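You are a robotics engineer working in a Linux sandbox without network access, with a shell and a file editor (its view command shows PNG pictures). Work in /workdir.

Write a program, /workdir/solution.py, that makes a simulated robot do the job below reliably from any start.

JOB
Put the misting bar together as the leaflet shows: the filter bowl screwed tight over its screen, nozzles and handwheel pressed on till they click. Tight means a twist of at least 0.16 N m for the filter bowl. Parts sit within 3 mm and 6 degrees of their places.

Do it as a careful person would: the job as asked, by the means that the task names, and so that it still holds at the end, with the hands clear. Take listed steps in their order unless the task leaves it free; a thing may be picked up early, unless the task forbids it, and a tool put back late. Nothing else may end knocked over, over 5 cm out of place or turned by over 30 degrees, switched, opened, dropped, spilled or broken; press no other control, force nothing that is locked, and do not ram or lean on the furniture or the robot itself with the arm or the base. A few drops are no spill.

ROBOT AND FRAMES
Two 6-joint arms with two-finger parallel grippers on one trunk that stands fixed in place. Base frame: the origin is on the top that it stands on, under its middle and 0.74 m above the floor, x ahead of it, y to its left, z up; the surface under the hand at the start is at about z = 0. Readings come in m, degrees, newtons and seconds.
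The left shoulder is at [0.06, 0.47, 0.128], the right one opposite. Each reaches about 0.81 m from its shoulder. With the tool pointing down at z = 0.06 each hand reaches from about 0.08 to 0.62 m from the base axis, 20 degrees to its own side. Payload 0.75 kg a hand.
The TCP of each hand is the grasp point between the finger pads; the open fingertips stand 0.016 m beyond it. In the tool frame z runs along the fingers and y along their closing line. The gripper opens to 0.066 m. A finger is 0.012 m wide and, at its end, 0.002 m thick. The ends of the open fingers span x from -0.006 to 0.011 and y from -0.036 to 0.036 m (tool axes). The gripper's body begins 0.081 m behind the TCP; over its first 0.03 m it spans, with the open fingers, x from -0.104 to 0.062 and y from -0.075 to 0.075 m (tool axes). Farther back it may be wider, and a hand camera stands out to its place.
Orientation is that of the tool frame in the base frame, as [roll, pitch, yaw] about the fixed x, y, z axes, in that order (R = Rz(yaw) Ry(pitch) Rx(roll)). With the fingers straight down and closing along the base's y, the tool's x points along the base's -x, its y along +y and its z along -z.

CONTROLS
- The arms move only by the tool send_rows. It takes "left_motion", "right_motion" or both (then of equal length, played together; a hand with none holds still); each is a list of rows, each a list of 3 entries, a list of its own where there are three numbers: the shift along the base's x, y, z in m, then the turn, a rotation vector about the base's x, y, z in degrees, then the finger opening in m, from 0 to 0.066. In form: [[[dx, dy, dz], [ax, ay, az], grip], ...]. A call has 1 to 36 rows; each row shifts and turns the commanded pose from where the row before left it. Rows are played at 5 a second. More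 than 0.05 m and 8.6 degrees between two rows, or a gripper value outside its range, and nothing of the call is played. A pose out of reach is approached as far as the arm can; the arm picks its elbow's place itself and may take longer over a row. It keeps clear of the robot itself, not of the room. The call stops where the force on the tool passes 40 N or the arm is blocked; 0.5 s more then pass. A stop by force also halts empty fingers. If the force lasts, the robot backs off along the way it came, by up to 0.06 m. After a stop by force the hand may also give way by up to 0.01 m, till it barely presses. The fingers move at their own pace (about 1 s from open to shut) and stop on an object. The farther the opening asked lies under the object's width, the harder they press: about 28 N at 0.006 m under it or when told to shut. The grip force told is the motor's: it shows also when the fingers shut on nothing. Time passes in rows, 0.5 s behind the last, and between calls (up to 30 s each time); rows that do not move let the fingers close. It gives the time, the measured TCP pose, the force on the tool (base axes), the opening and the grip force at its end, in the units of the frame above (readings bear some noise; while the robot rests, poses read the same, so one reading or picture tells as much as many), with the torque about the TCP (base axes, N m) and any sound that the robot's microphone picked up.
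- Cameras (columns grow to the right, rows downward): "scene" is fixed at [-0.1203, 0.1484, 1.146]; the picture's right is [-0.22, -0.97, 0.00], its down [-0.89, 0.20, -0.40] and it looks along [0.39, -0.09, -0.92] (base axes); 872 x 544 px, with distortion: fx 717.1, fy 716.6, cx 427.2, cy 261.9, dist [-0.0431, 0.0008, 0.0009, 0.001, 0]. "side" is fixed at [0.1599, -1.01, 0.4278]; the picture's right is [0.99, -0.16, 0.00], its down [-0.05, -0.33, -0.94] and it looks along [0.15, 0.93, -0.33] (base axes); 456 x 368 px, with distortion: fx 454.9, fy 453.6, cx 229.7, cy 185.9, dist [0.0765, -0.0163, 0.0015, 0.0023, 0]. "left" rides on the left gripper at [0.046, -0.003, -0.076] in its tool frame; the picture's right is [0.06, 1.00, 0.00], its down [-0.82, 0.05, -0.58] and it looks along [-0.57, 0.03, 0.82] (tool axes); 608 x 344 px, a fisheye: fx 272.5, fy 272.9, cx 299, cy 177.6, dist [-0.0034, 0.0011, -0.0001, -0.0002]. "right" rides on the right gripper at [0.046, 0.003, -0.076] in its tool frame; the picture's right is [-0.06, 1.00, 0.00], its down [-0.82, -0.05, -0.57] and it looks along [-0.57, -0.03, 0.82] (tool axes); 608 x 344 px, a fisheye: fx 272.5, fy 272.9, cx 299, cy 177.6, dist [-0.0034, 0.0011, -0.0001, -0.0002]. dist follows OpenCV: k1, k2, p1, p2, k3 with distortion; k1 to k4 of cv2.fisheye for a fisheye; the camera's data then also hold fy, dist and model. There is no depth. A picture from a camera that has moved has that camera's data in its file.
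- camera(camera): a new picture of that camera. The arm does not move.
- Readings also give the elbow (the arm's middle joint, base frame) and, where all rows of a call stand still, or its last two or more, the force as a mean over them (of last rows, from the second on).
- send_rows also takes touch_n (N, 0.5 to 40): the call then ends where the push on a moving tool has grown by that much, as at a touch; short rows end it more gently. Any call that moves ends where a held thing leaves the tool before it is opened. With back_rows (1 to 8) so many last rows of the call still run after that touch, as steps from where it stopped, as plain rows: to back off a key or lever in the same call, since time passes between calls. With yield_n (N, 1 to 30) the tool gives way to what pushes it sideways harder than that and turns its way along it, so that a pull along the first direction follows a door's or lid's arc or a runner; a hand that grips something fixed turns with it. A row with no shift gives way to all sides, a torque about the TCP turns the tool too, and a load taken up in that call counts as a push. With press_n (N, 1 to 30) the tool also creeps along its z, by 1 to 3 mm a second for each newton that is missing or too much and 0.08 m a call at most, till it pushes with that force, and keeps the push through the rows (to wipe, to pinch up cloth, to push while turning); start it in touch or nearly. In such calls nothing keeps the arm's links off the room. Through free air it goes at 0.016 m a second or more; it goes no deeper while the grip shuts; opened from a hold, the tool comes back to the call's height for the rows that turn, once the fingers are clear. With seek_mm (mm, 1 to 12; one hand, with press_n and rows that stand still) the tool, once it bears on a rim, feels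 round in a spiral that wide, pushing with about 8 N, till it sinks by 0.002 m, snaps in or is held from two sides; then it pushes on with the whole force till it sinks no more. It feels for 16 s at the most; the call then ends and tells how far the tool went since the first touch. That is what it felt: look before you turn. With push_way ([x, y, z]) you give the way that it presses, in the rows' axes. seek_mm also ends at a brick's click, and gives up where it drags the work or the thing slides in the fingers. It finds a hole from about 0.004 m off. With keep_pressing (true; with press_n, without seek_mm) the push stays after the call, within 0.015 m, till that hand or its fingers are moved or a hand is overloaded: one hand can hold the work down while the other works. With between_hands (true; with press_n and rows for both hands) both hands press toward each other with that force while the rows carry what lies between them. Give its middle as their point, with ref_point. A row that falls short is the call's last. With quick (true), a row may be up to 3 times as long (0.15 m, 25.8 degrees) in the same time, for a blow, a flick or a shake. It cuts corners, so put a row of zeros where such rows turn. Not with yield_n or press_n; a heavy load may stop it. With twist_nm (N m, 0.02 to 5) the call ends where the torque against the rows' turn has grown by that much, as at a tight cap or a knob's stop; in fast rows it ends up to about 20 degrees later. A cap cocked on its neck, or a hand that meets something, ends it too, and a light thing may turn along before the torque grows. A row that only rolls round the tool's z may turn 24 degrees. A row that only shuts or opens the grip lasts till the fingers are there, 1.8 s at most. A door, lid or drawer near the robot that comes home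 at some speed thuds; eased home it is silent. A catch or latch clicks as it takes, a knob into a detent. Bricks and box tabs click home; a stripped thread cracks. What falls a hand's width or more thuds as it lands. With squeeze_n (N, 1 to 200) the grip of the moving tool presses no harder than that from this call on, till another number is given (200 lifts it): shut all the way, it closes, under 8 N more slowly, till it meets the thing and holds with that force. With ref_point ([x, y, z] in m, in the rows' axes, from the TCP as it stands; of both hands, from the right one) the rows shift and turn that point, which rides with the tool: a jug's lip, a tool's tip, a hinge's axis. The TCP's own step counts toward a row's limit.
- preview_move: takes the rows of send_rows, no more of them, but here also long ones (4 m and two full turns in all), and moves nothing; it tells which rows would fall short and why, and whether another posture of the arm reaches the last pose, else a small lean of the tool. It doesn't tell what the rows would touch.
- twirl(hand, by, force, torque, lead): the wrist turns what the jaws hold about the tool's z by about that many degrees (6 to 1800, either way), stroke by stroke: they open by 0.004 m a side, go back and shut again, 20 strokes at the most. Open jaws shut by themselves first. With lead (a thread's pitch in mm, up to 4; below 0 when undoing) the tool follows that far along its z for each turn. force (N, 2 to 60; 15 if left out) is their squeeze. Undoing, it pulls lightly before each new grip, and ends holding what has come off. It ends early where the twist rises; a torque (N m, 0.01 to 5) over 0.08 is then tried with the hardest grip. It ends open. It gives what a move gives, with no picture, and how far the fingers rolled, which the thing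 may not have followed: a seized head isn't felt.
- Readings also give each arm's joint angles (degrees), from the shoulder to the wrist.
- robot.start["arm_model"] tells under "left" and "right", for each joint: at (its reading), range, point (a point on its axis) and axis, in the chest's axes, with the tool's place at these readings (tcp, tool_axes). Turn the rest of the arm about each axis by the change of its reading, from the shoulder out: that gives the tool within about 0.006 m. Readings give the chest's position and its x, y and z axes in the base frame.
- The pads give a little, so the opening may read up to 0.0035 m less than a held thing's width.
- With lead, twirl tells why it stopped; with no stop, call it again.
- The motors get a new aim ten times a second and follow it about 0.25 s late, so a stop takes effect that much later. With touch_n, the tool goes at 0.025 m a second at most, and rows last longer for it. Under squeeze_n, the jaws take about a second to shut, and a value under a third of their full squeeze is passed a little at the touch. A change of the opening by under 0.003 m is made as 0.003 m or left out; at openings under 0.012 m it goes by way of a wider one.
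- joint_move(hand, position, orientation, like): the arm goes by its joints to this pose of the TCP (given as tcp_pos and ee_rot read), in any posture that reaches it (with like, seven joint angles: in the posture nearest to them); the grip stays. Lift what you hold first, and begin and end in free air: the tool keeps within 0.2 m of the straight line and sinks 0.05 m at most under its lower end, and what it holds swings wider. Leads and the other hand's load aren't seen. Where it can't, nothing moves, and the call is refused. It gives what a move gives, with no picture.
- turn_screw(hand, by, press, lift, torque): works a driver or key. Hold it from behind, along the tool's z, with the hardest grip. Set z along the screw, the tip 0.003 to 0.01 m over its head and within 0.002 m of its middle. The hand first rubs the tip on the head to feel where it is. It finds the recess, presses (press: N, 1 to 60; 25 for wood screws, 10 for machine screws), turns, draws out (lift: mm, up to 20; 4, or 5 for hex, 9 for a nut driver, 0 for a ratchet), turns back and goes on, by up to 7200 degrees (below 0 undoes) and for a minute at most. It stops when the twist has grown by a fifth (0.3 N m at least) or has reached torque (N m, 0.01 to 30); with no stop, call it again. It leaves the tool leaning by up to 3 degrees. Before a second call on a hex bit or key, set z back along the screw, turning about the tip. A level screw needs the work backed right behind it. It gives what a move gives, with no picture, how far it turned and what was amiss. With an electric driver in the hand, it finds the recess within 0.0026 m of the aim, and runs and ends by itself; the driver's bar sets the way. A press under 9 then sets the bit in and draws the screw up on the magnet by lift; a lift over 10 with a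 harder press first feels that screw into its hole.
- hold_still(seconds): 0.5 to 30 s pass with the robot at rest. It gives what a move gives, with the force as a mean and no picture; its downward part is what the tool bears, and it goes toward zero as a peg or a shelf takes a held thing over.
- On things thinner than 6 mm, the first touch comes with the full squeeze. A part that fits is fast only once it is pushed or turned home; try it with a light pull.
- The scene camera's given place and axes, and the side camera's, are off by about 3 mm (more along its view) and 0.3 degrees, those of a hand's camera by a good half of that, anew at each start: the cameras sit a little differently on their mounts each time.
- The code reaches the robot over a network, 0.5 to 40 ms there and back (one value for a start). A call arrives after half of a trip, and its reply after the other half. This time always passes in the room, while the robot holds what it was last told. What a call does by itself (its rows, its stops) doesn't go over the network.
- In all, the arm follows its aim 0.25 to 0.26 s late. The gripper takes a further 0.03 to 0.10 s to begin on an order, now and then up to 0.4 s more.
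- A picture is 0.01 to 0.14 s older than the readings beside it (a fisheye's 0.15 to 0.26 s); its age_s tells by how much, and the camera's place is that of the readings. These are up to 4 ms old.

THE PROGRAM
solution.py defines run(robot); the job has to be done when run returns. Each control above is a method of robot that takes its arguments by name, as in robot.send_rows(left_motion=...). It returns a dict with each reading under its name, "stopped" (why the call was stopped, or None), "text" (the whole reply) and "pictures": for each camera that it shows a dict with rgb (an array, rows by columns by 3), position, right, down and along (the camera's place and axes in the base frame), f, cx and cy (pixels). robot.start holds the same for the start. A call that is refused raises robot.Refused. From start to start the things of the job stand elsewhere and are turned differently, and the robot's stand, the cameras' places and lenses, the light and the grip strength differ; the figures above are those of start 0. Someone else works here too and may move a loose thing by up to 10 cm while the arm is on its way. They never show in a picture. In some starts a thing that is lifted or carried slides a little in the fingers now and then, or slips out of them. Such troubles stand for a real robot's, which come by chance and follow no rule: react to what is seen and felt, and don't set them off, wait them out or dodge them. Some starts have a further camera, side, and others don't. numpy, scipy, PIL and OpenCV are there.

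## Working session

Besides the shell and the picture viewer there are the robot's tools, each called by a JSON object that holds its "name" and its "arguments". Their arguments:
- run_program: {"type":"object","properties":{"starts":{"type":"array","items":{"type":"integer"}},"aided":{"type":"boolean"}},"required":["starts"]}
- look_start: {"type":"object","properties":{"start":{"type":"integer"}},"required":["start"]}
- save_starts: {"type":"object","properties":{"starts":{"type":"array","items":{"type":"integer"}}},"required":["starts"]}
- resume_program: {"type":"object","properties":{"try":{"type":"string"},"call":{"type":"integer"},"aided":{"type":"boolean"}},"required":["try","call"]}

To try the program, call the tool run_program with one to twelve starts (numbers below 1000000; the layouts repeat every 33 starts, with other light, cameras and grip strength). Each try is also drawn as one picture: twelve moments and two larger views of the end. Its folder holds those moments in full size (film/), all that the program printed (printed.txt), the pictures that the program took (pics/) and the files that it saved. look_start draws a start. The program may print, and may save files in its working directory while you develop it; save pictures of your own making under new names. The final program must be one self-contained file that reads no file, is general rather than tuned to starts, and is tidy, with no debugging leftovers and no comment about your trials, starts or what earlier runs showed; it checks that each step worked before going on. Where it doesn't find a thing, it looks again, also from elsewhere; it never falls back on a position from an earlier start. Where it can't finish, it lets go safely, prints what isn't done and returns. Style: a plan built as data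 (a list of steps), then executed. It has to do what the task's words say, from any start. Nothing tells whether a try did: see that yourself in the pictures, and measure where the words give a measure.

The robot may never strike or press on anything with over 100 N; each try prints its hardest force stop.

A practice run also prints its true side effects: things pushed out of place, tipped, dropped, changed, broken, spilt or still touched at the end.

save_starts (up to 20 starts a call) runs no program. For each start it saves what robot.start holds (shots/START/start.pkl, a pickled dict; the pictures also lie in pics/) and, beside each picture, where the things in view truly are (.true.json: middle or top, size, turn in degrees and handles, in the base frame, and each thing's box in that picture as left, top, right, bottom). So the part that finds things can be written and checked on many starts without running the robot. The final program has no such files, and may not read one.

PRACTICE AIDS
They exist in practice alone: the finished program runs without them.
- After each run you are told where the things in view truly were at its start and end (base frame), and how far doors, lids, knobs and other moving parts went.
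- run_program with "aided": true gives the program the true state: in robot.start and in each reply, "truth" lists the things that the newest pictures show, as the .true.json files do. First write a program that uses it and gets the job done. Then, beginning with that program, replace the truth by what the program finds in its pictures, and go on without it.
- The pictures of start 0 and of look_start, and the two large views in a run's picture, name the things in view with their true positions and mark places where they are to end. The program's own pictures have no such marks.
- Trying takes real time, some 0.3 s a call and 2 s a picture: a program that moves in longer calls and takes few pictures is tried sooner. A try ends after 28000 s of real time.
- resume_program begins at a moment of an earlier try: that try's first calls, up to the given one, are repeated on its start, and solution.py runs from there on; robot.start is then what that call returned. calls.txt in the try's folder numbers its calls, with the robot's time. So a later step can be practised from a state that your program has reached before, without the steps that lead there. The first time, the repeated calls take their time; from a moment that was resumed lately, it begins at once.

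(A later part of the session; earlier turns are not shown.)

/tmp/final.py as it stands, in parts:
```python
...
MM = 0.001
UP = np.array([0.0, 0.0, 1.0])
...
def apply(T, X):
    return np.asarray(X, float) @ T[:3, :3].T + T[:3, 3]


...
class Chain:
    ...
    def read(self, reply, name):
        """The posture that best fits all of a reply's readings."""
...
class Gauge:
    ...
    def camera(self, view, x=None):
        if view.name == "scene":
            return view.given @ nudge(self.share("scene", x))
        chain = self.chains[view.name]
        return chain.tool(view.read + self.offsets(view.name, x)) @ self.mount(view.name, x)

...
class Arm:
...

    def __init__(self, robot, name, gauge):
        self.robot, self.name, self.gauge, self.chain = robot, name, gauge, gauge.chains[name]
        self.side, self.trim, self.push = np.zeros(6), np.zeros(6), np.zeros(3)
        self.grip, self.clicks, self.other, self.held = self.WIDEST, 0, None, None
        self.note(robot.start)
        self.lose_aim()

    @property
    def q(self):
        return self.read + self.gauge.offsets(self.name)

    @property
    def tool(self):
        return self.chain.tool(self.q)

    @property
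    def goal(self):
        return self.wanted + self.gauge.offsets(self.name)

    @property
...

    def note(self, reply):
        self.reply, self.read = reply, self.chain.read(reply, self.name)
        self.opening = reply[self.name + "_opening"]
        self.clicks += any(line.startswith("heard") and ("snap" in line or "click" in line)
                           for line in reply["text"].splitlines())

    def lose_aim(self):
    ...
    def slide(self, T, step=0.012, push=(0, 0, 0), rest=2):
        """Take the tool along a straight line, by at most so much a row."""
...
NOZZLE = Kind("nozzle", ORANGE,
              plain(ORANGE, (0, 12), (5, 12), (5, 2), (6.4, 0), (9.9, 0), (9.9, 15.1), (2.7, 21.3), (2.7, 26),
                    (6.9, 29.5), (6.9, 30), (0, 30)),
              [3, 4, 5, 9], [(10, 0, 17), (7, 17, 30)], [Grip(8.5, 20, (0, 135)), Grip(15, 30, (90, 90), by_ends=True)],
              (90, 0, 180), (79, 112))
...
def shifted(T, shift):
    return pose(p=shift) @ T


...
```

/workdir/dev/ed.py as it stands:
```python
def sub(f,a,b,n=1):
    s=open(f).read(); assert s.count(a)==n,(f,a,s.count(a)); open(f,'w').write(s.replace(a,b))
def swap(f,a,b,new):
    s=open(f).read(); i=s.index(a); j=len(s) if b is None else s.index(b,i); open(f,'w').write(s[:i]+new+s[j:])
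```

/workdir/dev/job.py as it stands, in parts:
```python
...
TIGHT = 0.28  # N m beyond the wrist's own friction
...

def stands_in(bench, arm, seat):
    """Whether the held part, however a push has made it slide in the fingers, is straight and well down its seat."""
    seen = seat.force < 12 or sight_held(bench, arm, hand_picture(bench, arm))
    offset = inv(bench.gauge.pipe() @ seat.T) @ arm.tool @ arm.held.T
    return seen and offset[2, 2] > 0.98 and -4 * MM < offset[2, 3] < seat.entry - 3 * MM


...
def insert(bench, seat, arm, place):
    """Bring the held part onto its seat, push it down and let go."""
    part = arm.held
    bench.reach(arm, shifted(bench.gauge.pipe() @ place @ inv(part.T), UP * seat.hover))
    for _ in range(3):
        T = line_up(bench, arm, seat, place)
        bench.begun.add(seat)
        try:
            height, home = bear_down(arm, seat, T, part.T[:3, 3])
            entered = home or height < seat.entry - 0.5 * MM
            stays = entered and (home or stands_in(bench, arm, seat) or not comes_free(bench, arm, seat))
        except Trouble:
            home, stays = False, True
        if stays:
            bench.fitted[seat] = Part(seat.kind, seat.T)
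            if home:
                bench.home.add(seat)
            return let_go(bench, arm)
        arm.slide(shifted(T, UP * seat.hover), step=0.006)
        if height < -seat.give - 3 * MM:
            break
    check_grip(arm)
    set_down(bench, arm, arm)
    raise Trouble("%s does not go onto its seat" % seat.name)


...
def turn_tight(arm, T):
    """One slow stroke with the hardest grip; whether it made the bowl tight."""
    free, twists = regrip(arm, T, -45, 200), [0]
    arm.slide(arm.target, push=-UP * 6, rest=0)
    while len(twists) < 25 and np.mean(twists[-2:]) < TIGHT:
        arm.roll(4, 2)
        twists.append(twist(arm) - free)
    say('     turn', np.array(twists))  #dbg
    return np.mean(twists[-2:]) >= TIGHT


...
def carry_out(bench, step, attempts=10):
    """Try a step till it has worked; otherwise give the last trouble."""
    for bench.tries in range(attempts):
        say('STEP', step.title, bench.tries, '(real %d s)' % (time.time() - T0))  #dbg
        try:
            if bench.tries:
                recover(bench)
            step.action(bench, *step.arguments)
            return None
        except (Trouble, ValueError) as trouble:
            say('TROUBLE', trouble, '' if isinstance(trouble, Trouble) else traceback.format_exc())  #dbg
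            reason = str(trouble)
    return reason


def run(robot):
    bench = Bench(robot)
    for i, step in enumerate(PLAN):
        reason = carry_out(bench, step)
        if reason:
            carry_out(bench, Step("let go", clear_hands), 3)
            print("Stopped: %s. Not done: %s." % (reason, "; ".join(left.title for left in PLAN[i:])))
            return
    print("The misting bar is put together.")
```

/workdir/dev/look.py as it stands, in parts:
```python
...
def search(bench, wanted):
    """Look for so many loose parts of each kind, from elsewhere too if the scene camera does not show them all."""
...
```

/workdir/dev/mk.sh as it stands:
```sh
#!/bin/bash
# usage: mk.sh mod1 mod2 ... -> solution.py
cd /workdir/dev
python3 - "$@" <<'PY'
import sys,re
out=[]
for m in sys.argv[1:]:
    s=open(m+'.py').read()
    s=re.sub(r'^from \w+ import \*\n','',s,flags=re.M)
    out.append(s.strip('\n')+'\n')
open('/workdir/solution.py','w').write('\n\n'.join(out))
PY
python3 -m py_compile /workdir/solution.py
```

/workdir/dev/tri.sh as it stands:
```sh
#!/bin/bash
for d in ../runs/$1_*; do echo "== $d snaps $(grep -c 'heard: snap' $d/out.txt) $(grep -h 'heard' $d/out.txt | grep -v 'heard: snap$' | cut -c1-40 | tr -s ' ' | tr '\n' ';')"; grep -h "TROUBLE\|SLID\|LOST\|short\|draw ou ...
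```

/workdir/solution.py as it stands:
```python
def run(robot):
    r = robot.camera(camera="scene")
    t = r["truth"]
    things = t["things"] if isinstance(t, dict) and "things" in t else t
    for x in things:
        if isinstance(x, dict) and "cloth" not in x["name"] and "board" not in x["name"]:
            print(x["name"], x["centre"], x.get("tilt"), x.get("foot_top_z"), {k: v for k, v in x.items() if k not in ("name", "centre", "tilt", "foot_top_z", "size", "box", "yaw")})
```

```bash
cd /workdir && cp dev/old/final_a.py solution.py; for d in runs/029_*; do echo == $d; awk '/STEP/{s=$0} /push/{p=$0; if(f){print substr(s,11,22), p; f=0}} /heard: snap/{f=1}' $d/out.txt | tr -s ' '; done; grep -A32 "STEP press nozzle 2" runs/029_start67/out.txt | tail -40 | cut -c1-150; sed -n '/STEP press nozzle 3/,/STEP press nozzle 4/p' runs/029_start52/out.txt | cut -c1-150
```

```text
== runs/029_start34
press the handwheel on 219 push 21.0 h 0.51 side [0.16 0.08] [-1.7 2.8 23.9] open 38.0
press nozzle 1 on 2 (r 916 push 26.0 h 0.26 side [-0.08 1.5 ] [ 1.7 1.5 24. ] open 19.2
press nozzle 2 on 1 (r 1048 push 26.0 h 0.5 side [0.06 1.14] [-0.4 -0.5 24. ] open 18.8
press nozzle 3 on 0 (r 1104 push 26.0 h 0.83 side [0.64 2.42] [-0.6 -1.3 22.5] open 18.8
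press nozzle 4 on 0 (r 1152 push 21.0 h -0.22 side [1.62 1.28] [ 0. 0.6 17. ] open 18.8
== runs/029_start52
press the handwheel on 297 push 21.0 h 0.7 side [-0.29 0.37] [-0.7 1.6 21. ] open 38.0
press nozzle 1 on 1 (r 913 push 26.0 h -0.1 side [ 0.83 -0.29] [-1. -0.3 19.9] open 19.0
press nozzle 2 on 0 (r 968 push 21.0 h 0.06 side [0.2 0.5] [-0.3 -0.3 16.5] open 19.0
press nozzle 3 on 1 (r 1063 push 21.0 h 0.84 side [-0.41 -0.69] [-0.1 -0.2 17.8] open 19.0
press nozzle 4 on 0 (r 1125 push 26.0 h 0.46 side [2.07 1.87] [ 1.2 1.2 22. ] open 18.6
== runs/029_start67
press the handwheel on 205 push 21.0 h 0.11 side [-0.47 -0.46] [ 0.3 0.2 20.3] open 38.2
press nozzle 1 on 1 (r 831 push 21.0 h 1.89 side [0.4 0.95] [ 0.7 1.6 15.1] open 18.7
press nozzle 2 on 1 (r 929 push 21.0 h 0.1 side [ 0.75 -0.59] [-0.8 0.4 17.2] open 19.1
press nozzle 3 on 0 (r 991 push 21.0 h 1.34 side [1.61 0.8 ] [ 0.8 0.6 16. ] open 19.1
press nozzle 4 on 0 (r 1039 push 21.0 h -0.19 side [1.71 1.1 ] [ 0.6 -0.1 17. ] open 18.7
== runs/029_start70
press the handwheel on 184 push 21.0 h -0.58 side [-0.32 -0.55] [ 0.1 3.9 22.2] open 38.4
press nozzle 1 on 1 (r 788 push 26.0 h -4.81 side [0.19 0.25] [-1.1 0.2 20.5] open 19.0
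press nozzle 2 on 0 (r 851 push 26.0 h -0.14 side [-0.13 1.1 ] [ 0.6 0.1 21.1] open 19.0
press nozzle 3 on 1 (r 947 push 21.0 h 0.56 side [0.34 0.67] [ 0.7 0.3 19.7] open 18.7
press nozzle 4 on 1 (r 1046 push 21.0 h 0.93 side [0.66 2.46] [ 0.1 0.4 18.2] open 18.9
== runs/029_start98
press the handwheel on 190 push 26.0 h 0.27 side [0.9 0.12] [-1.4 -0.3 25.1] open 38.4
press nozzle 1 on 1 (r 764 push 21.0 h 0.12 side [-0.16 1.41] [ 0.1 -0.5 15.4] open 18.9
press nozzle 2 on 1 (r 901 push 26.0 h 0.36 side [0.64 2.81] [-0.9 -2.1 22.2] open 19.0
press nozzle 3 on 0 (r 951 push 21.0 h 0.54 side [-0.14 0.61] [ 0.1 -0.5 17.4] open 18.7
press nozzle 4 on 0 (r 1007 push 21.0 h 0.19 side [1.58 1.35] [ 0.5 0.4 16.2] open 18.9
 847   stock right #88
 847       nozzle [ 480.5 -211.8   10. ] tilt 93 head -44 sc 0.89
 847       nozzle [ 400.9 -144.5    9.4] tilt 91 head 111 sc 0.82
 847 FORCE draw out
 847   draw out right [ 0.04 -0.06  0.  ] [-0.09  0.49 -0.87]
 858     pre nozzle [ 479.6 -211.    10.1] tilt 94 head -44 sc 0.89 0.78 [-0.9   0.79  0.12] #89
 874 TROUBLE the nozzle lay where it could not be grasped 
 874 STEP press nozzle 2 on 1 (real 1097 s)
 882     pipe scene 0.77 451 [ 0.04 -0.1  -0.07  0.93  0.45  0.6 ] #90
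 882   stock scene #91
 882       nozzle [ 515.1 -266.9    9.9] tilt 89 head -80 sc 0.87
 882       nozzle [ 402.5 -144.5    9.9] tilt 89 head 114 sc 0.78
 882       nozzle [ 240.  -269.9   18. ] tilt 120 head -110 sc 0.70
 890     standing 0.91 -0.0
 890   stock right #92
 890       nozzle [ 513.2 -266.6   10.2] tilt 90 head -81 sc 0.93
 890   grasp nozzle [ 513.2 -266.6   10.2] tilt 90 head -81 sc 0.93 right 1.35 slant -45 38.0
 899     pre nozzle [ 512.8 -265.1   10.4] tilt 91 head -82 sc 0.93 0.76 [-0.46  1.55  0.19] #93
 905     at grasp miss [-0.66  0.17 -0.82] F [ 0.36 -0.2   0.62] open 38.6 0.0
 906     shut miss [ 0.22  0.63 -1.39] F [1.71 0.15 0.89] open 19.1 25.1
 906     ref True 0.63 [ 0.24 -1.43  0.9  -0.2   0.15 -1.02] #94
 908   seating right 1.06
 920     held 342 0.71 0.73 [ 0.91  0.33 -0.3 ]  #95
 920     pipe right 0.5 128 [ 0.19 -0.27 -0.1   0.48  1.8  -0.6 ] #96
 922     lined up miss [-0.43 -0.03 -1.71] F [-0.02  0.34  0.86] open 19.1 25.1
 924       push 0 h 7.84 side [-0.03  0.43] [-0.3  0.   2.6] open 19.1
 925       push 0 h 7.75 side [0.85 0.78] [-0.2  0.1  4.4] open 19.1
 926       push 7.0 h 5.65 side [1.22 0.39] [-0.3 -1.   7.4] open 19.1
 927       push 14.0 h 5.26 side [1.09 0.44] [ 0.   0.6 12.1] open 19.1
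 929     heard: snap
 929       push 21.0 h 0.1 side [ 0.75 -0.59] [-0.8  0.4 17.2] open 19.1
 935     pipe right 0.67 506 [0.09 0.02 0.11 0.1  0.91 0.25] #97
 935     seat nozzle 2 0.87 [ 0.59  0.71 -0.   -0.07  0.17  1.24] #98
 935 STEP press nozzle 3 on 0 (real 1181 s)
 945     standing 0.85 0.01
 945   stock right #99
 945       nozzle [ 401.4 -144.4    9.8] tilt 89 head 112 sc 0.88
 945   grasp nozzle [ 401.4 -144.4    9.8] tilt 89 head 112 sc 0.88 right 1.59 slant -60 38.0
 954     pre nozzle [ 401.6 -144.1   11.2] tilt 89 head 112 sc 0.88 0.9 [0.13 0.21 1.42] #100
 959     at grasp miss [-0.46  1.09 -0.6 ] F [0.26 0.41 0.55] open 37.8 0.0
 975 STEP press nozzle 3 on 0 (real 1231 s)
 982     standing 0.82 0.02
 982   stock right #102
 982       nozzle [413.8 -40.6  10.2] tilt 89 head 88 sc 0.86
 982 FORCE draw out
 982   draw out right [-0.   -0.04  0.  ] [ 0.  0. -1.]
 988     pre nozzle [413.7 -40.3  10.4] tilt 89 head 88 sc 0.86 0.76 [-0.16  0.29  0.12] #103
1002 TROUBLE the nozzle lay where it could not be grasped 
1002 STEP press nozzle 3 on 1 (real 1257 s)
1011     pipe scene 0.72 432 [ 0.02  0.08  0.09 -0.62 -0.03  0.24] #104
1011   stock scene #105
1011       nozzle [ 494.1 -233.    14.8] tilt 86 head 173 sc 0.82
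1011       nozzle [413.7 -81.3   9.9] tilt 90 head 67 sc 0.81
1020     standing 0.71 0.17
1020   stock right #106
1020       nozzle [ 494.1 -233.8   14. ] tilt 80 head 168 sc 0.80
1020   grasp nozzle [ 494.1 -233.8   14. ] tilt 80 head 168 sc 0.80 right 2.08 slant -45 38.0
1029     pre nozzle [ 494.  -233.6   13.9] tilt 80 head 169 sc 0.80 0.96 [-0.11  0.2  -0.11] #107
1035     at grasp miss [-0.65  1.02  1.42] F [-1.62 -1.43  1.69] open 38.8 0.1
1036     shut miss [0.12 1.21 1.54] F [-1.18 -0.9   0.88] open 19.0 28.9
1036     ref True 0.98 [ 0.12  0.81  0.5   0.28  0.12 -0.03] #108
1038   seating right 1.04
1051     held 308 0.81 0.82 [-0.26 -0.32  0.47]  #109
1051     pipe right 0.62 196 [-0.05 -0.08  0.02 -0.5  -0.79 -0.71] #110
1057     lined up miss [-0.37 -0.41 -0.86] F [0.15 0.29 0.89] open 19.0 28.9
1058       push 0 h 8.7 side [0.43 0.06] [-0.1  0.4  2.8] open 19.0
1059       push 0 h 8.17 side [1.04 0.03] [-1.  0.  4.] open 19.0
1061       push 7.0 h 7.19 side [ 1.07 -0.18] [-0.8  1.8  8.2] open 19.0
1062       push 14.0 h 6.11 side [ 0.06 -0.17] [-0.3 -0.1 12.6] open 19.0
1063     heard: snap
1063       push 21.0 h 0.84 side [-0.41 -0.69] [-0.1 -0.2 17.8] open 19.0
1070     pipe right 0.7 599 [-0.03  0.03  0.12 -0.12 -0.3  -0.08] #111
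1070     seat nozzle 3 0.91 [ 0.13  0.1   0.    0.   -0.51  1.1 ] #112
1070 STEP press nozzle 4 on 0 (real 1349 s)
```

```bash
cd /workdir && python3 - <<'E'
import glob,re,numpy as np
rows=[]
for f in sorted(glob.glob('runs/02[4-9]_*/out.txt')):
    L=open(f).read().split('\n'); side=None
    for i,l in enumerate(L):
        m=re.search(r'push .* side \[(.*?)\]',l)
        if m: side=np.array(m[1].split(),float)
        m=re.search(r'seat nozzle (\d) ([\d.]+) \[(.*?)\]',l)
        if m and side is not None and float(m[2])>.5:
            v=np.array(m[3].split(),float); rows.append((f[5:-8],int(m[1]),*side,v[4],-v[3],np.hypot(v[3],v[4]))); side=None
A=np.array([r[1:] for r in rows]); print(len(A)); print('mean',A.mean(0).round(2),'sd',A.std(0).round(2))
print(np.percentile(A[:,-1],[50,75,90,95,99,100]).round(2))
print(np.corrcoef(A[:,1:5].T).round(2))
for r in sorted(rows,key=lambda r:-r[-1])[:15]: print(r[0],np.round(r[1:],2))
E
grep -n "seat" dev/look.py | grep dbg
```

```text
138
mean [2.42 0.49 1.15 0.26 0.16 0.63] sd [1.13 0.95 0.97 0.42 0.56 0.43]
[0.51 0.83 1.3  1.48 2.02 2.24]
[[ 1.    0.15  0.49 -0.19]
 [ 0.15  1.    0.05  0.18]
 [ 0.49  0.05  1.   -0.16]
 [-0.19  0.18 -0.16  1.  ]]
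026_start67 [ 3.   -1.05 -2.9   0.43 -2.2   2.24]
024_start54 [ 3.   -0.19  2.34 -0.15  2.09  2.1 ]
024_start49 [ 3.   -0.93  2.23 -0.63  1.77  1.88]
024_start46 [ 3.   -2.   -1.51 -1.44  0.78  1.64]
024_start45 [1.   1.54 2.24 0.61 1.49 1.61]
024_start50 [ 1.    1.01 -1.19  1.21 -0.99  1.56]
028_start70 [ 3.   -0.49  0.74  0.06  1.48  1.48]
028_start67 [ 2.   -0.19  1.26 -0.11  1.47  1.47]
025_start63 [ 2.   -0.64  1.88 -0.18  1.46  1.47]
026_start69 [ 4.   -0.1   1.18  0.2   1.4   1.41]
026_start69 [1.   1.08 1.71 0.6  1.22 1.36]
024_start34 [1.   0.71 1.14 1.07 0.82 1.35]
024_start46 [2.   1.12 0.91 1.21 0.53 1.32]
025_start63 [4.   0.89 1.34 1.15 0.64 1.32]
026_start94 [ 2.   -0.3   1.65  0.62  1.14  1.3 ]
278:    say('    seat', seat.name, score, mm(gap(pipe @ seat.T, T)), keep('seat', view, bench, (seat.kind, T)))  #dbg
```

```bash
cd /workdir/dev && cat > lean.py <<'E'
_bear=bear_down
_n=[0]
def straighten(arm, T, point):
    for _ in range(4):
        miss = (apply(arm.tool, point) - apply(T, point)) * [1, 1, 0]
        say('    STRAIGHT', miss*1000, (apply(arm.tool, point) - apply(T, point))[2]*1000, np.array(arm.reply[arm.name + '_ft_force']))
        if np.linalg.norm(miss) < MM:
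            break
        arm.slide(shifted(arm.target, -0.6 * miss), push=-UP * 3)
def bear_down(arm,seat,T,point):
    low,home=_bear(arm,seat,T,point)
    if seat.kind is NOZZLE and home and arm.held:
        _n[0]+=1
        T0=arm.target
        a=np.random.default_rng(_n[0]+int(abs(arm.robot.start['right_tcp_pos'][0])*1e4)).random()*6.28
        d=np.array([np.cos(a),np.sin(a),0])
        say('    RELEASED',(apply(arm.tool, point) - apply(T, point))*1000)
        arm.slide(shifted(T0,d*0.007),step=0.003)
        say('    LEANT',d,(apply(arm.tool, point) - apply(T, point))*1000,np.array(arm.reply[arm.name + '_ft_force']))
        if _n[0]%2==0:
            arm.slide(T0)
            straighten(arm,T,point)
    return low,home
_run0=run
def run(robot):
    _run0(robot)
    t=robot.camera(camera="scene")["truth"]
    t=t["things"] if isinstance(t,dict) else t
    R=[x for x in t if 'riser' in x['name']]
    for x in sorted([x for x in t if 'nozzle' in x['name']],key=lambda x:-x['centre'][1]):
        r=min(R,key=lambda r:abs(r['centre'][1]-x['centre'][1]))
        say('TRUE',x['centre'],x['tilt'],r['centre'],r['tilt'])
E
./mk.sh core log track shapes kin world rig kinds see marks bench look grasp job lean wrap
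```

```text
(no output)
```

{"name": "run_program", "arguments": {"starts": [105,110,117,126], "aided": true}}

```text
start 105: the program ran to its end; ended at 991 s after 475 calls; force stops 0; side effects: none; picture: runs/032_start105/film.png
truly, at the start (base frame, m): misting pipe middle [0.249, -0.001, 0.04], turned -82.0 degrees; black riser middle [0.385, -0.237, 0.053], turned -90.0 degrees; black riser middle [0.385, -0.289, 0.053], turned -90.0 degrees; black riser middle [0.385, -0.341, 0.053], turned -90.0 degrees; black riser middle [0.385, -0.393, 0.053], turned -90.0 degrees; filter screen middle [0.38, 0.265, 0.037], turned -90.0 degrees; orange mist nozzle middle [0.415, -0.469, 0.01], turned 131.0 degrees; orange mist nozzle middle [0.196, -0.245, 0.01], turned -45.0 degrees; orange mist nozzle middle [0.424, -0.234, 0.018], turned -41.0 degrees; orange mist nozzle middle [0.124, -0.319, 0.01], turned -131.0 degrees; filter bowl middle [0.38, 0.36, 0.04], turned 180.0 degrees; red handwheel middle [0.143, 0.257, 0.014], turned -151.0 degrees; seed cloth middle [0.276, -0.501, 0.024], its own corners [[0.177, -0.481, 0.014], [0.251, -0.509, 0.001], [0.369, -0.518, 0.001], [0.269, -0.46, 0.038]], 14% lying open; parts board middle [0.34, -0.315, 0.012], turned -90.0 degrees; parts board middle [0.34, 0.33, 0.004], turned -90.0 degrees
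truly, at the end (base frame, m): misting pipe middle [0.249, -0.001, 0.04], turned -82.0 degrees; black riser middle [0.268, -0.144, 0.092], turned -32.0 degrees; black riser middle [0.261, -0.096, 0.092], turned -81.0 degrees; black riser middle [0.255, -0.048, 0.092], turned -99.0 degrees; black riser middle [0.249, 0.001, 0.092], turned -103.0 degrees; filter screen middle [0.24, 0.06, 0.086], turned -121.0 degrees; orange mist nozzle middle [0.249, 0.002, 0.142], turned -97.0 degrees; orange mist nozzle middle [0.261, -0.096, 0.142], turned -16.0 degrees; orange mist nozzle middle [0.255, -0.048, 0.142], turned -178.0 degrees; orange mist nozzle middle [0.268, -0.144, 0.142], turned 176.0 degrees; filter bowl middle [0.24, 0.061, 0.088], turned 131.0 degrees; red handwheel middle [0.232, 0.122, 0.08], turned -133.0 degrees; seed cloth middle [0.276, -0.501, 0.024], its own corners [[0.177, -0.481, 0.014], [0.251, -0.509, 0.001], [0.369, -0.518, 0.001], [0.269, -0.46, 0.038]], 14% lying open; parts board middle [0.34, 0.33, 0.004], turned -90.0 degrees; parts board middle [0.337, -0.316, 0.012], turned -90.0 degrees
The misting bar is put together.

start 110: the program ran to its end; ended at 1066 s after 483 calls; force stops 0; side effects: none; picture: runs/032_start110/film.png
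truly, at the start (base frame, m): misting pipe middle [0.279, 0.009, 0.04], turned -94.0 degrees; black riser middle [0.385, -0.237, 0.053], turned -90.0 degrees; black riser middle [0.385, -0.289, 0.053], turned -90.0 degrees; black riser middle [0.385, -0.341, 0.053], turned -90.0 degrees; black riser middle [0.385, -0.393, 0.053], turned -90.0 degrees; filter screen middle [0.38, 0.265, 0.037], turned -90.0 degrees; orange mist nozzle middle [0.372, -0.121, 0.01], turned -160.0 degrees; orange mist nozzle middle [0.569, -0.364, 0.01], turned -110.0 degrees; orange mist nozzle middle [0.218, -0.348, 0.015], turned 174.0 degrees; orange mist nozzle middle [0.35, -0.368, 0.018], turned -41.0 degrees; filter bowl middle [0.38, 0.36, 0.04], turned -180.0 degrees; red handwheel middle [0.19, 0.305, 0.014], turned 142.0 degrees; parts board middle [0.34, -0.315, 0.012], turned -90.0 degrees; parts board middle [0.34, 0.33, 0.004], turned -90.0 degrees; seed cloth middle [0.277, -0.5, 0.024], its own corners [[0.178, -0.481, 0.014], [0.252, -0.509, 0.001], [0.369, -0.518, 0.001], [0.269, -0.46, 0.038]], 14% lying open; leaflet middle [0.53, 0.005, 0.133], turned -90.0 degrees
truly, at the end (base frame, m): misting pipe middle [0.279, 0.008, 0.04], turned -94.0 degrees; black riser middle [0.272, -0.086, 0.092], turned -43.0 degrees; black riser middle [0.275, -0.039, 0.092], turned -95.0 degrees; black riser middle [0.268, -0.134, 0.092], turned -105.0 degrees; black riser middle [0.279, 0.01, 0.092], turned -114.0 degrees; filter screen middle [0.284, 0.071, 0.085], turned -124.0 degrees; orange mist nozzle middle [0.272, -0.086, 0.142], turned -169.0 degrees; orange mist nozzle middle [0.279, 0.012, 0.142], turned -25.0 degrees; orange mist nozzle middle [0.276, -0.039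, 0.142], turned -160.0 degrees; orange mist nozzle middle [0.268, -0.134, 0.142], turned -46.0 degrees; filter bowl middle [0.284, 0.071, 0.088], turned 120.0 degrees; red handwheel middle [0.288, 0.133, 0.08], turned 137.0 degrees; seed cloth middle [0.277, -0.5, 0.024], its own corners [[0.178, -0.481, 0.014], [0.252, -0.509, 0.001], [0.369, -0.518, 0.001], [0.269, -0.46, 0.038]], 14% lying open; parts board middle [0.34, 0.33, 0.004], turned -90.0 degrees; parts board middle [0.339, -0.316, 0.012], turned -90.0 degrees
The misting bar is put together.

start 117: the program ran to its end; ended at 914 s after 450 calls; force stops 0; side effects: none; picture: runs/032_start117/film.png
truly, at the start (base frame, m): misting pipe middle [0.302, -0.032, 0.04], turned -88.0 degrees; black riser middle [0.435, -0.287, 0.053], turned -90.0 degrees; black riser middle [0.435, -0.339, 0.053], turned -90.0 degrees; black riser middle [0.435, -0.391, 0.053], turned -90.0 degrees; black riser middle [0.435, -0.443, 0.053], turned -90.0 degrees; filter screen middle [0.43, 0.215, 0.037], turned -90.0 degrees; orange mist nozzle middle [0.4, -0.077, 0.01], turned -105.0 degrees; orange mist nozzle middle [0.425, -0.217, 0.01], turned 92.0 degrees; orange mist nozzle middle [0.39, -0.285, 0.018], turned 12.0 degrees; orange mist nozzle middle [0.284, -0.275, 0.012], turned 124.0 degrees; filter bowl middle [0.43, 0.31, 0.04], turned -180.0 degrees; red handwheel middle [0.206, 0.217, 0.014], turned -156.0 degrees; parts board middle [0.39, -0.365, 0.012], turned -90.0 degrees; seed cloth middle [0.327, -0.55, 0.024], its own corners [[0.228, -0.531, 0.014], [0.302, -0.559, 0.001], [0.419, -0.568, 0.001], [0.319, -0.51, 0.038]], 14% lying open; leaflet middle [0.58, -0.045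, 0.133], turned -90.0 degrees; parts board middle [0.39, 0.28, 0.004], turned -90.0 degrees
truly, at the end (base frame, m): misting pipe middle [0.302, -0.032, 0.04], turned -88.0 degrees; black riser middle [0.306, -0.175, 0.092], turned -39.0 degrees; black riser middle [0.304, -0.079, 0.092], turned -108.0 degrees; black riser middle [0.305, -0.128, 0.092], turned -8.0 degrees; black riser middle [0.303, -0.032, 0.092], turned 62.0 degrees; filter screen middle [0.3, 0.03, 0.085], turned -125.0 degrees; orange mist nozzle middle [0.304, -0.079, 0.143], turned 178.0 degrees; orange mist nozzle middle [0.305, -0.128, 0.142], turned -21.0 degrees; orange mist nozzle middle [0.303, -0.032, 0.142], turned -179.0 degrees; orange mist nozzle middle [0.307, -0.175, 0.142], turned -88.0 degrees; filter bowl middle [0.3, 0.03, 0.088], turned 143.0 degrees; red handwheel middle [0.299, 0.092, 0.08], turned -155.0 degrees; seed cloth middle [0.327, -0.55, 0.024], its own corners [[0.228, -0.531, 0.014], [0.302, -0.559, 0.001], [0.419, -0.568, 0.001], [0.319, -0.51, 0.038]], 14% lying open; parts board middle [0.389, -0.366, 0.012], turned -90.0 degrees; parts board middle [0.39, 0.28, 0.004], turned -90.0 degrees
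The misting bar is put together.

start 126: the program ran to its end; ended at 936 s after 452 calls; force stops 0; side effects: none; picture: runs/032_start126/film.png
truly, at the start (base frame, m): misting pipe middle [0.309, -0.046, 0.04], turned -91.0 degrees; black riser middle [0.435, -0.287, 0.053], turned -90.0 degrees; black riser middle [0.435, -0.339, 0.053], turned -90.0 degrees; black riser middle [0.435, -0.391, 0.053], turned -90.0 degrees; black riser middle [0.435, -0.443, 0.053], turned -90.0 degrees; filter screen middle [0.43, 0.215, 0.037], turned -90.0 degrees; orange mist nozzle middle [0.218, -0.291, 0.01], turned -110.0 degrees; orange mist nozzle middle [0.517, -0.333, 0.01], turned -1.0 degrees; orange mist nozzle middle [0.314, -0.374, 0.018], turned -52.0 degrees; orange mist nozzle middle [0.277, -0.238, 0.01], turned 100.0 degrees; filter bowl middle [0.43, 0.31, 0.04], turned 180.0 degrees; red handwheel middle [0.203, 0.177, 0.014], turned -154.0 degrees; parts board middle [0.39, -0.365, 0.012], turned -90.0 degrees; seed cloth middle [0.326, -0.551, 0.024], its own corners [[0.227, -0.531, 0.014], [0.301, -0.559, 0.001], [0.419, -0.568, 0.001], [0.319, -0.51, 0.038]], 14% lying open; parts board middle [0.39, 0.28, 0.004], turned -90.0 degrees
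truly, at the end (base frame, m): misting pipe middle [0.309, -0.046, 0.04], turned -91.0 degrees; black riser middle [0.307, -0.189, 0.092], turned -40.0 degrees; black riser middle [0.308, -0.093, 0.092], turned -91.0 degrees; black riser middle [0.307, -0.141, 0.092], turned -11.0 degrees; black riser middle [0.309, -0.045, 0.092], turned 59.0 degrees; filter screen middle [0.31, 0.016, 0.086], turned -130.0 degrees; orange mist nozzle middle [0.308, -0.093, 0.142], turned 179.0 degrees; orange mist nozzle middle [0.309, -0.045, 0.142], turned 58.0 degrees; orange mist nozzle middle [0.307, -0.189, 0.142], turned -43.0 degrees; orange mist nozzle middle [0.307, -0.14, 0.142], turned 34.0 degrees; filter bowl middle [0.31, 0.017, 0.088], turned 127.0 degrees; red handwheel middle [0.31, 0.079, 0.08], turned -154.0 degrees; seed cloth middle [0.326, -0.551, 0.024], its own corners [[0.227, -0.531, 0.014], [0.301, -0.559, 0.001], [0.419, -0.568, 0.001], [0.319, -0.51, 0.038]], 14% lying open; parts board middle [0.388, -0.366, 0.012], turned -90.0 degrees; parts board middle [0.39, 0.28, 0.004], turned -90.0 degrees
The misting bar is put together.
```

```bash
cd /workdir && cp dev/old/final_a.py solution.py; for d in runs/032_*; do echo == $d; sed -n '/STEP press nozzle 1/,$p' $d/out.txt | awk '/STEP check/{c=1} /RELEASED|LEANT|STRAIGHT|TRUE|TROUBLE/||(/seat nozzle/&&!c)' | tr -s ' ' | cut -c1-120; done; cd dev; ./tri.sh 032
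```

```text
== runs/032_start105
 775 RELEASED [-0.08 0.32 0.76]
 777 LEANT [-0.15 0.99 0. ] [0.53 3.75 0.69] [-1.7 -6.6 2.3]
 782 seat nozzle 1 0.82 [ 0.61 -0.23 -0. -2.95 0.02 2.09] #80
 832 RELEASED [ 0.51 -0.12 0.59]
 834 LEANT [-0.7 -0.71 0. ] [-3.02 -4.61 1.08] [ 2.7 4.4 -0.2]
 835 STRAIGHT [-0.9 0.09 0. ] 0.76 [-1. -3.7 1.1]
 840 seat nozzle 2 0.82 [-0.17 0.55 0. 0.12 -0.32 0.76] #87
 901 RELEASED [ 1.12 -0.48 1.22]
 903 LEANT [0.86 0.51 0. ] [3.47 2.24 1.57] [-4.1 -3.3 -0.5]
 908 seat nozzle 3 0.7 [ 1.13 1.3 -0. 0.29 0.62 2.39] #94
 956 RELEASED [-1.43 0.49 0.74]
 958 LEANT [0.91 0.42 0. ] [2.94 3.18 0.52] [-3. -3.3 1.7]
 959 STRAIGHT [-0.49 0.98 0. ] 0.57 [ 0.7 2.9 -1.5]
 960 STRAIGHT [-0.44 1.3 0. ] 0.37 [0.8 0.7 1.3]
 961 STRAIGHT [-0.39 0.6 0. ] 0.3 [-1.6 1.6 1.2]
 966 seat nozzle 4 0.63 [ 0.04 1.5 -0. 0.09 0.16 0.13] #101
 991 TRUE [0.249, 0.002, 0.142] 0 [0.249, 0.001, 0.092] 3
 991 TRUE [0.255, -0.048, 0.142] 1 [0.255, -0.048, 0.092] 0
 991 TRUE [0.261, -0.096, 0.142] 2 [0.261, -0.096, 0.092] 0
 991 TRUE [0.268, -0.144, 0.142] 2 [0.268, -0.144, 0.092] 0
== runs/032_start110
 855 RELEASED [-0.15 1.24 0.16]
 856 LEANT [0.47 0.88 0. ] [1.95 3.88 0.57] [-3.8 -5.3 0.3]
 861 seat nozzle 1 0.79 [-0.26 0.11 -0. -2.93 1.82 1.23] #92
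 861 seat nozzle 1 0.8 [-0.4 0.17 -0. -2.92 1.95 1.42] #93
 877 seat nozzle 1 0.76 [ 0.27 0.68 0. -2.25 1.23 -0.82] #95
 920 RELEASED [1.29 0.83 0.78]
 922 LEANT [-0.95 0.32 0. ] [-1.51 0.38 1.42] [1.9 1.8 0.8]
 923 STRAIGHT [-0.82 0.08 0. ] 1.18 [-1.1 -2.7 0. ]
 928 seat nozzle 2 0.87 [-1.26 0.08 -0. 0.21 0.15 0.78] #102
 977 RELEASED [-0.34 1.52 -0.91]
 978 LEANT [-0.49 -0.87 0. ] [-2.09 -4.77 -0.39] [ 1.4 4.2 -0.6]
 983 seat nozzle 3 0.72 [-0.38 -1.34 -0. 0.22 0.6 0.12] #109
1038 RELEASED [-0.66 0.41 -0.13]
1040 LEANT [-0.51 -0.86 0. ] [-3.39 -4.27 0.27] [ 3.3 2.8 -0.7]
1041 STRAIGHT [ 0.34 -0.68 -0. ] -0.02 [-2.3 -1.6 2.2]
1045 seat nozzle 4 0.66 [-0.35 1.32 -0. 0.44 0.6 0.37] #116
1066 TRUE [0.279, 0.012, 0.142] 1 [0.279, 0.01, 0.092] 3
1066 TRUE [0.276, -0.039, 0.142] 1 [0.275, -0.039, 0.092] 0
1066 TRUE [0.272, -0.086, 0.142] 3 [0.272, -0.086, 0.092] 0
1066 TRUE [0.268, -0.134, 0.142] 1 [0.268, -0.134, 0.092] 0
== runs/032_start117
 714 RELEASED [-0.55 1.03 0.3 ]
 716 LEANT [ 0.94 -0.33 0. ] [1.87 0.49 0.55] [-1.4 2.1 -1.2]
 721 seat nozzle 1 0.65 [0.32 0.39 0. 0.04 0.64 0.59] #83
 772 RELEASED [-0.17 1.12 0.64]
 773 LEANT [0.58 0.82 0. ] [2.83 4.98 0.7 ] [-2.5 -5.2 2.6]
 775 STRAIGHT [0.64 0.99 0. ] 1.09 [ 1.3 3.2 -2.1]
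 776 STRAIGHT [0.5 0.81 0. ] 1.09 [1.9 3.7 1.7]
 780 seat nozzle 2 0.5 [ 0.23 0.1 0. -0.81 0.31 0.68] #90
 836 RELEASED [0.34 0.51 0.71]
 838 LEANT [-0.97 0.26 0. ] [-4.64 -0.11 0.97] [4.6 1.6 0.7]
 843 seat nozzle 3 0.54 [-1.51 -0.1 0. 0.24 -0.14 1.09] #97
 893 RELEASED [-0.39 1.05 -7.48]
 894 LEANT [ 0.12 -0.99 0. ] [-0.37 -3.54 -6.76] [ 2.7 3.2 -0.8]
 895 STRAIGHT [-0.37 -1.54 -0. ] -7.03 [-1.5 -1.7 1.4]
 897 STRAIGHT [ 0.05 -0.58 -0. ] -7.8 [-1.1 -0.9 4.7]
 901 seat nozzle 4 0.56 [-0.35 -1.38 0. -0.42 -0.24 0.58] #104
 912 TRUE [0.303, -0.032, 0.142] 0 [0.303, -0.032, 0.092] 1
 912 TRUE [0.304, -0.079, 0.143] 1 [0.304, -0.079, 0.092] 1
 912 TRUE [0.305, -0.128, 0.142] 3 [0.305, -0.128, 0.092] 0
 912 TRUE [0.307, -0.175, 0.142] 3 [0.306, -0.175, 0.092] 0
== runs/032_start126
 731 RELEASED [-0.22 1.49 -0.78]
 733 LEANT [-0.63 -0.77 0. ] [-2.58 -3.64 -0.44] [ 1.9 5.6 -0.1]
 738 seat nozzle 1 0.89 [ 1.13 0.17 -0. 2.72 -1.85 0.11] #78
 738 seat nozzle 1 0.9 [ 1.31 0.1 0. 2.7 -1.99 0.43] #79
 746 seat nozzle 1 0.65 [ 0.85 -0.63 -0. 0.85 -0.8 -0.99] #81
 791 RELEASED [ 0.35 1.16 -0.04]
 793 LEANT [0.76 0.65 0. ] [3.5 3.82 0.23] [-2.2 -3.7 1.5]
 794 STRAIGHT [ 1.67 -0.64 0. ] 0.1 [0.8 3. 0.2]
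 795 STRAIGHT [ 1.19 -0.84 -0. ] -0.12 [ 0. -1. 3.4]
 796 STRAIGHT [ 0.78 -0.64 -0. ] -0.2 [ 1.1 -1.3 3.1]
 798 STRAIGHT [-0.13 -0.26 0. ] 0.07 [ 0.4 -2. 2.2]
 802 seat nozzle 2 0.79 [ 0.46 -0.1 0. 0.12 -0.37 -0.15] #88
 858 RELEASED [ 0.16 0.82 -0.29]
 860 LEANT [-0.65 0.76 0. ] [-0.78 0.97 -0.17] [ 1.3 -3.4 0.8]
 864 seat nozzle 3 0.61 [ 0.18 -0.43 -0. -0.79 -0.09 -0.26] #95
 921 RELEASED [0.4 1.16 0.72]
 923 LEANT [ 0.42 -0.91 0. ] [ 0.31 -3.05 0.89] [ 1.6 3.8 -0.9]
 924 STRAIGHT [ 0.28 -0.21 0. ] 0.44 [-1.4 -2.2 1.6]
 929 seat nozzle 4 0.69 [ 0.16 -0.48 -0. -0.03 0.64 1.46] #102
 934 TRUE [0.309, -0.045, 0.142] 2 [0.309, -0.045, 0.092] 0
 934 TRUE [0.308, -0.093, 0.142] 0 [0.308, -0.093, 0.092] 0
 934 TRUE [0.307, -0.14, 0.142] 1 [0.307, -0.141, 0.092] 1
 934 TRUE [0.307, -0.189, 0.142] 1 [0.307, -0.189, 0.092] 0
== ../runs/032_start105 snaps 5 
== ../runs/032_start110 snaps 5 
 679 TROUBLE the riser is not where it was 
 723     held 240 0.5 0.65 [-0.98 -0.38 -0.79] SLID #75
== ../runs/032_start117 snaps 5 
== ../runs/032_start126 snaps 5 
 228 TROUBLE the filter bowl is not where it was 
 846     held 356 0.17 0.71 [-0.46  1.28  1.36] SLID #92
```

```bash
cd /workdir/dev && cat ../runs/0[12][0-9]_*/out.txt ../runs/032*/out.txt | grep -o "heard.*" | sort | uniq -c; python3 - <<'E'
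from ed import *
sub('job.py', '''def stands_in(bench, arm, seat):''', '''def straighten(arm, T):
    """A riser has play in its socket: bring the part that is held on it back to where the tool's pose T has it."""
    foot = arm.held.T[:3, 3]
    for _ in range(4):
        miss = (apply(arm.tool, foot) - apply(T, foot)) * [1, 1, 0]
        if np.linalg.norm(miss) < 1.1 * MM:
            break
        arm.slide(shifted(arm.target, -0.6 * miss), push=-UP * 3)


def stands_in(bench, arm, seat):''')
sub('job.py', '''            entered = home or height''', '''            if home and seat.base and abs(height) < 2 * MM:
                straighten(arm, T)
            entered = home or height''')
sub('job.py', '''    return np.mean(twists[-2:]) >= TIGHT''', '''    print("The filter bowl bears a twist of %.2f N m." % np.mean(twists[-2:]))
    return np.mean(twists[-2:]) >= TIGHT''')
sub('job.py', '''            reason = str(trouble)
''', '''            reason = str(trouble)
            print("An attempt to %s failed: %s." % (step.title, reason))
''')
sub('job.py', '''    print("The misting bar is put together.")''', '''    print("The misting bar is put together. Heard: %s." % ", ".join(sum((arm.sounds for arm in bench.arms), [])))''')
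sub('rig.py', '''        self.grip, self.clicks, self.other, self.held = self.WIDEST, 0, None, None''', '''        self.grip, self.sounds, self.other, self.held = self.WIDEST, [], None, None''')
sub('rig.py', '''    def note(self, reply):''', '''    @property
    def clicks(self):
        return sum("snap" in sound or "click" in sound for sound in self.sounds)

    def note(self, reply):''')
sub('rig.py', '''        self.clicks += any(line.startswith("heard") and ("snap" in line or "click" in line)
                           for line in reply["text"].splitlines())
''', '''        self.sounds += [line.partition(" ")[2] for line in reply["text"].splitlines() if line.startswith("heard")]
''')
E
grep -n "clicks" *.py | grep -v "^t_\|^e[0-9]"; python3 final.py; cp ../solution.py old/final_b.py; diff old/final_a.py old/final_b.py; grep -n "open(\|import \|truth\|#" ../solution.py
```

```text
    280 heard: snap
      1 heard: snap']
     41 heard: thud
      2 heard: thud, thud
job.py:12:    def __init__(self, name, kind, x, z, entry, hover, force, rim=15, give=1.5, clicks=False, base=None):
job.py:13:        self.name, self.kind, self.T, self.clicks, self.base = name, kind, at(x, 0, z), clicks, base
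job.py:17:WHEEL_SEAT = Seat("the handwheel", WHEEL, STEM, 66.5, 12, 38, 34, clicks=True)
job.py:22:NOZZLE_SEATS = [Seat("nozzle %d" % (i + 1), NOZZLE, x, 127, 10.5, 30, 34, rim=9, clicks=True, base=RISER_SEATS[i])
job.py:219:    clicks, opening, push, aim, borne = arm.clicks, arm.opening, 0, seat.entry - 2.5 * MM, False
job.py:230:            if borne or arm.held and (on_rim or shifting) or seat.clicks and arm.clicks > clicks:
job.py:236:    low, clicked = height(), seat.clicks and arm.clicks > clicks
job.py:238:    return low, clicked or borne and -seat.give - 2 * MM < low < 2.5 * MM and not (seat.clicks and arm.held)
job.py:354:    """Whether a part that shows so much too high is home. One that clicks must also have been felt to go home."""
job.py:357:    return seat is THREAD or high < 3 * MM and seat in bench.home or high < 1.5 * MM and not seat.clicks
rig.py:107:    def clicks(self):
undefined []
unused ['run']
unused attrs set()
in edges unused ['eye']
twice [] lines 2366
709c709
<         self.grip, self.clicks, self.other, self.held = self.WIDEST, 0, None, None
---
>         self.grip, self.sounds, self.other, self.held = self.WIDEST, [], None, None
728a729,732
>     @property
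>     def clicks(self):
>         return sum("snap" in sound or "click" in sound for sound in self.sounds)
> 
732,733c736
<         self.clicks += any(line.startswith("heard") and ("snap" in line or "click" in line)
<                            for line in reply["text"].splitlines())
---
>         self.sounds += [line.partition(" ")[2] for line in reply["text"].splitlines() if line.startswith("heard")]
2075a2079,2088
> def straighten(arm, T):
>     """A riser has play in its socket: bring the part that is held on it back to where the tool's pose T has it."""
>     foot = arm.held.T[:3, 3]
>     for _ in range(4):
>         miss = (apply(arm.tool, foot) - apply(T, foot)) * [1, 1, 0]
>         if np.linalg.norm(miss) < 1.1 * MM:
>             break
>         arm.slide(shifted(arm.target, -0.6 * miss), push=-UP * 3)
> 
> 
2110a2124,2125
>             if home and seat.base and abs(height) < 2 * MM:
>                 straighten(arm, T)
2252a2268
>     print("The filter bowl bears a twist of %.2f N m." % np.mean(twists[-2:]))
2337a2354
>             print("An attempt to %s failed: %s." % (step.title, reason))
2349c2366
<     print("The misting bar is put together.")
---
>     print("The misting bar is put together. Heard: %s." % ", ".join(sum((arm.sounds for arm in bench.arms), [])))
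7:from collections import namedtuple
9:import cv2
10:import numpy as np
11:from scipy.linalg import block_diag
12:from scipy.sparse.csgraph import dijkstra
13:from scipy.spatial import ConvexHull
14:from scipy.spatial.transform import Rotation
16:# ---- Geometry, cameras and solids ----
231:# ---- Fitting solids to a picture's edges ----
394:# ---- The fingers and the pipe ----
442:# ---- Kinematics ----
527:# ---- Obstacles and free ways ----
625:# ---- Calibration and arm control ----
850:# ---- The parts ----
872:# Where the pads take a part (mm from its foot), how wide it is there, between which angles the fingers may stand to its
873:# axis, how far beyond the TCP it lies, and whether it is taken by its two ends.
951:# ---- Finding things by their colours ----
954:# For each colour: its hue and spread in degrees, and its least and greatest strength.
1180:# ---- Watching a held part ----
1253:# ---- The state of the work ----
1421:# ---- Looking ----
1427:# The score from which a part counts as found.
1692:# ---- Choosing grasps ----
1696:DETOUR = 3.0  # the cost of setting a part down and taking it anew
1848:# ---- The job ----
1850:SQUEEZE = {SCREEN: 15, BOWL: 20}  # newtons; the other parts bear the full grip
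1851:TIGHT = 0.28  # N m beyond the wrist's own friction
```

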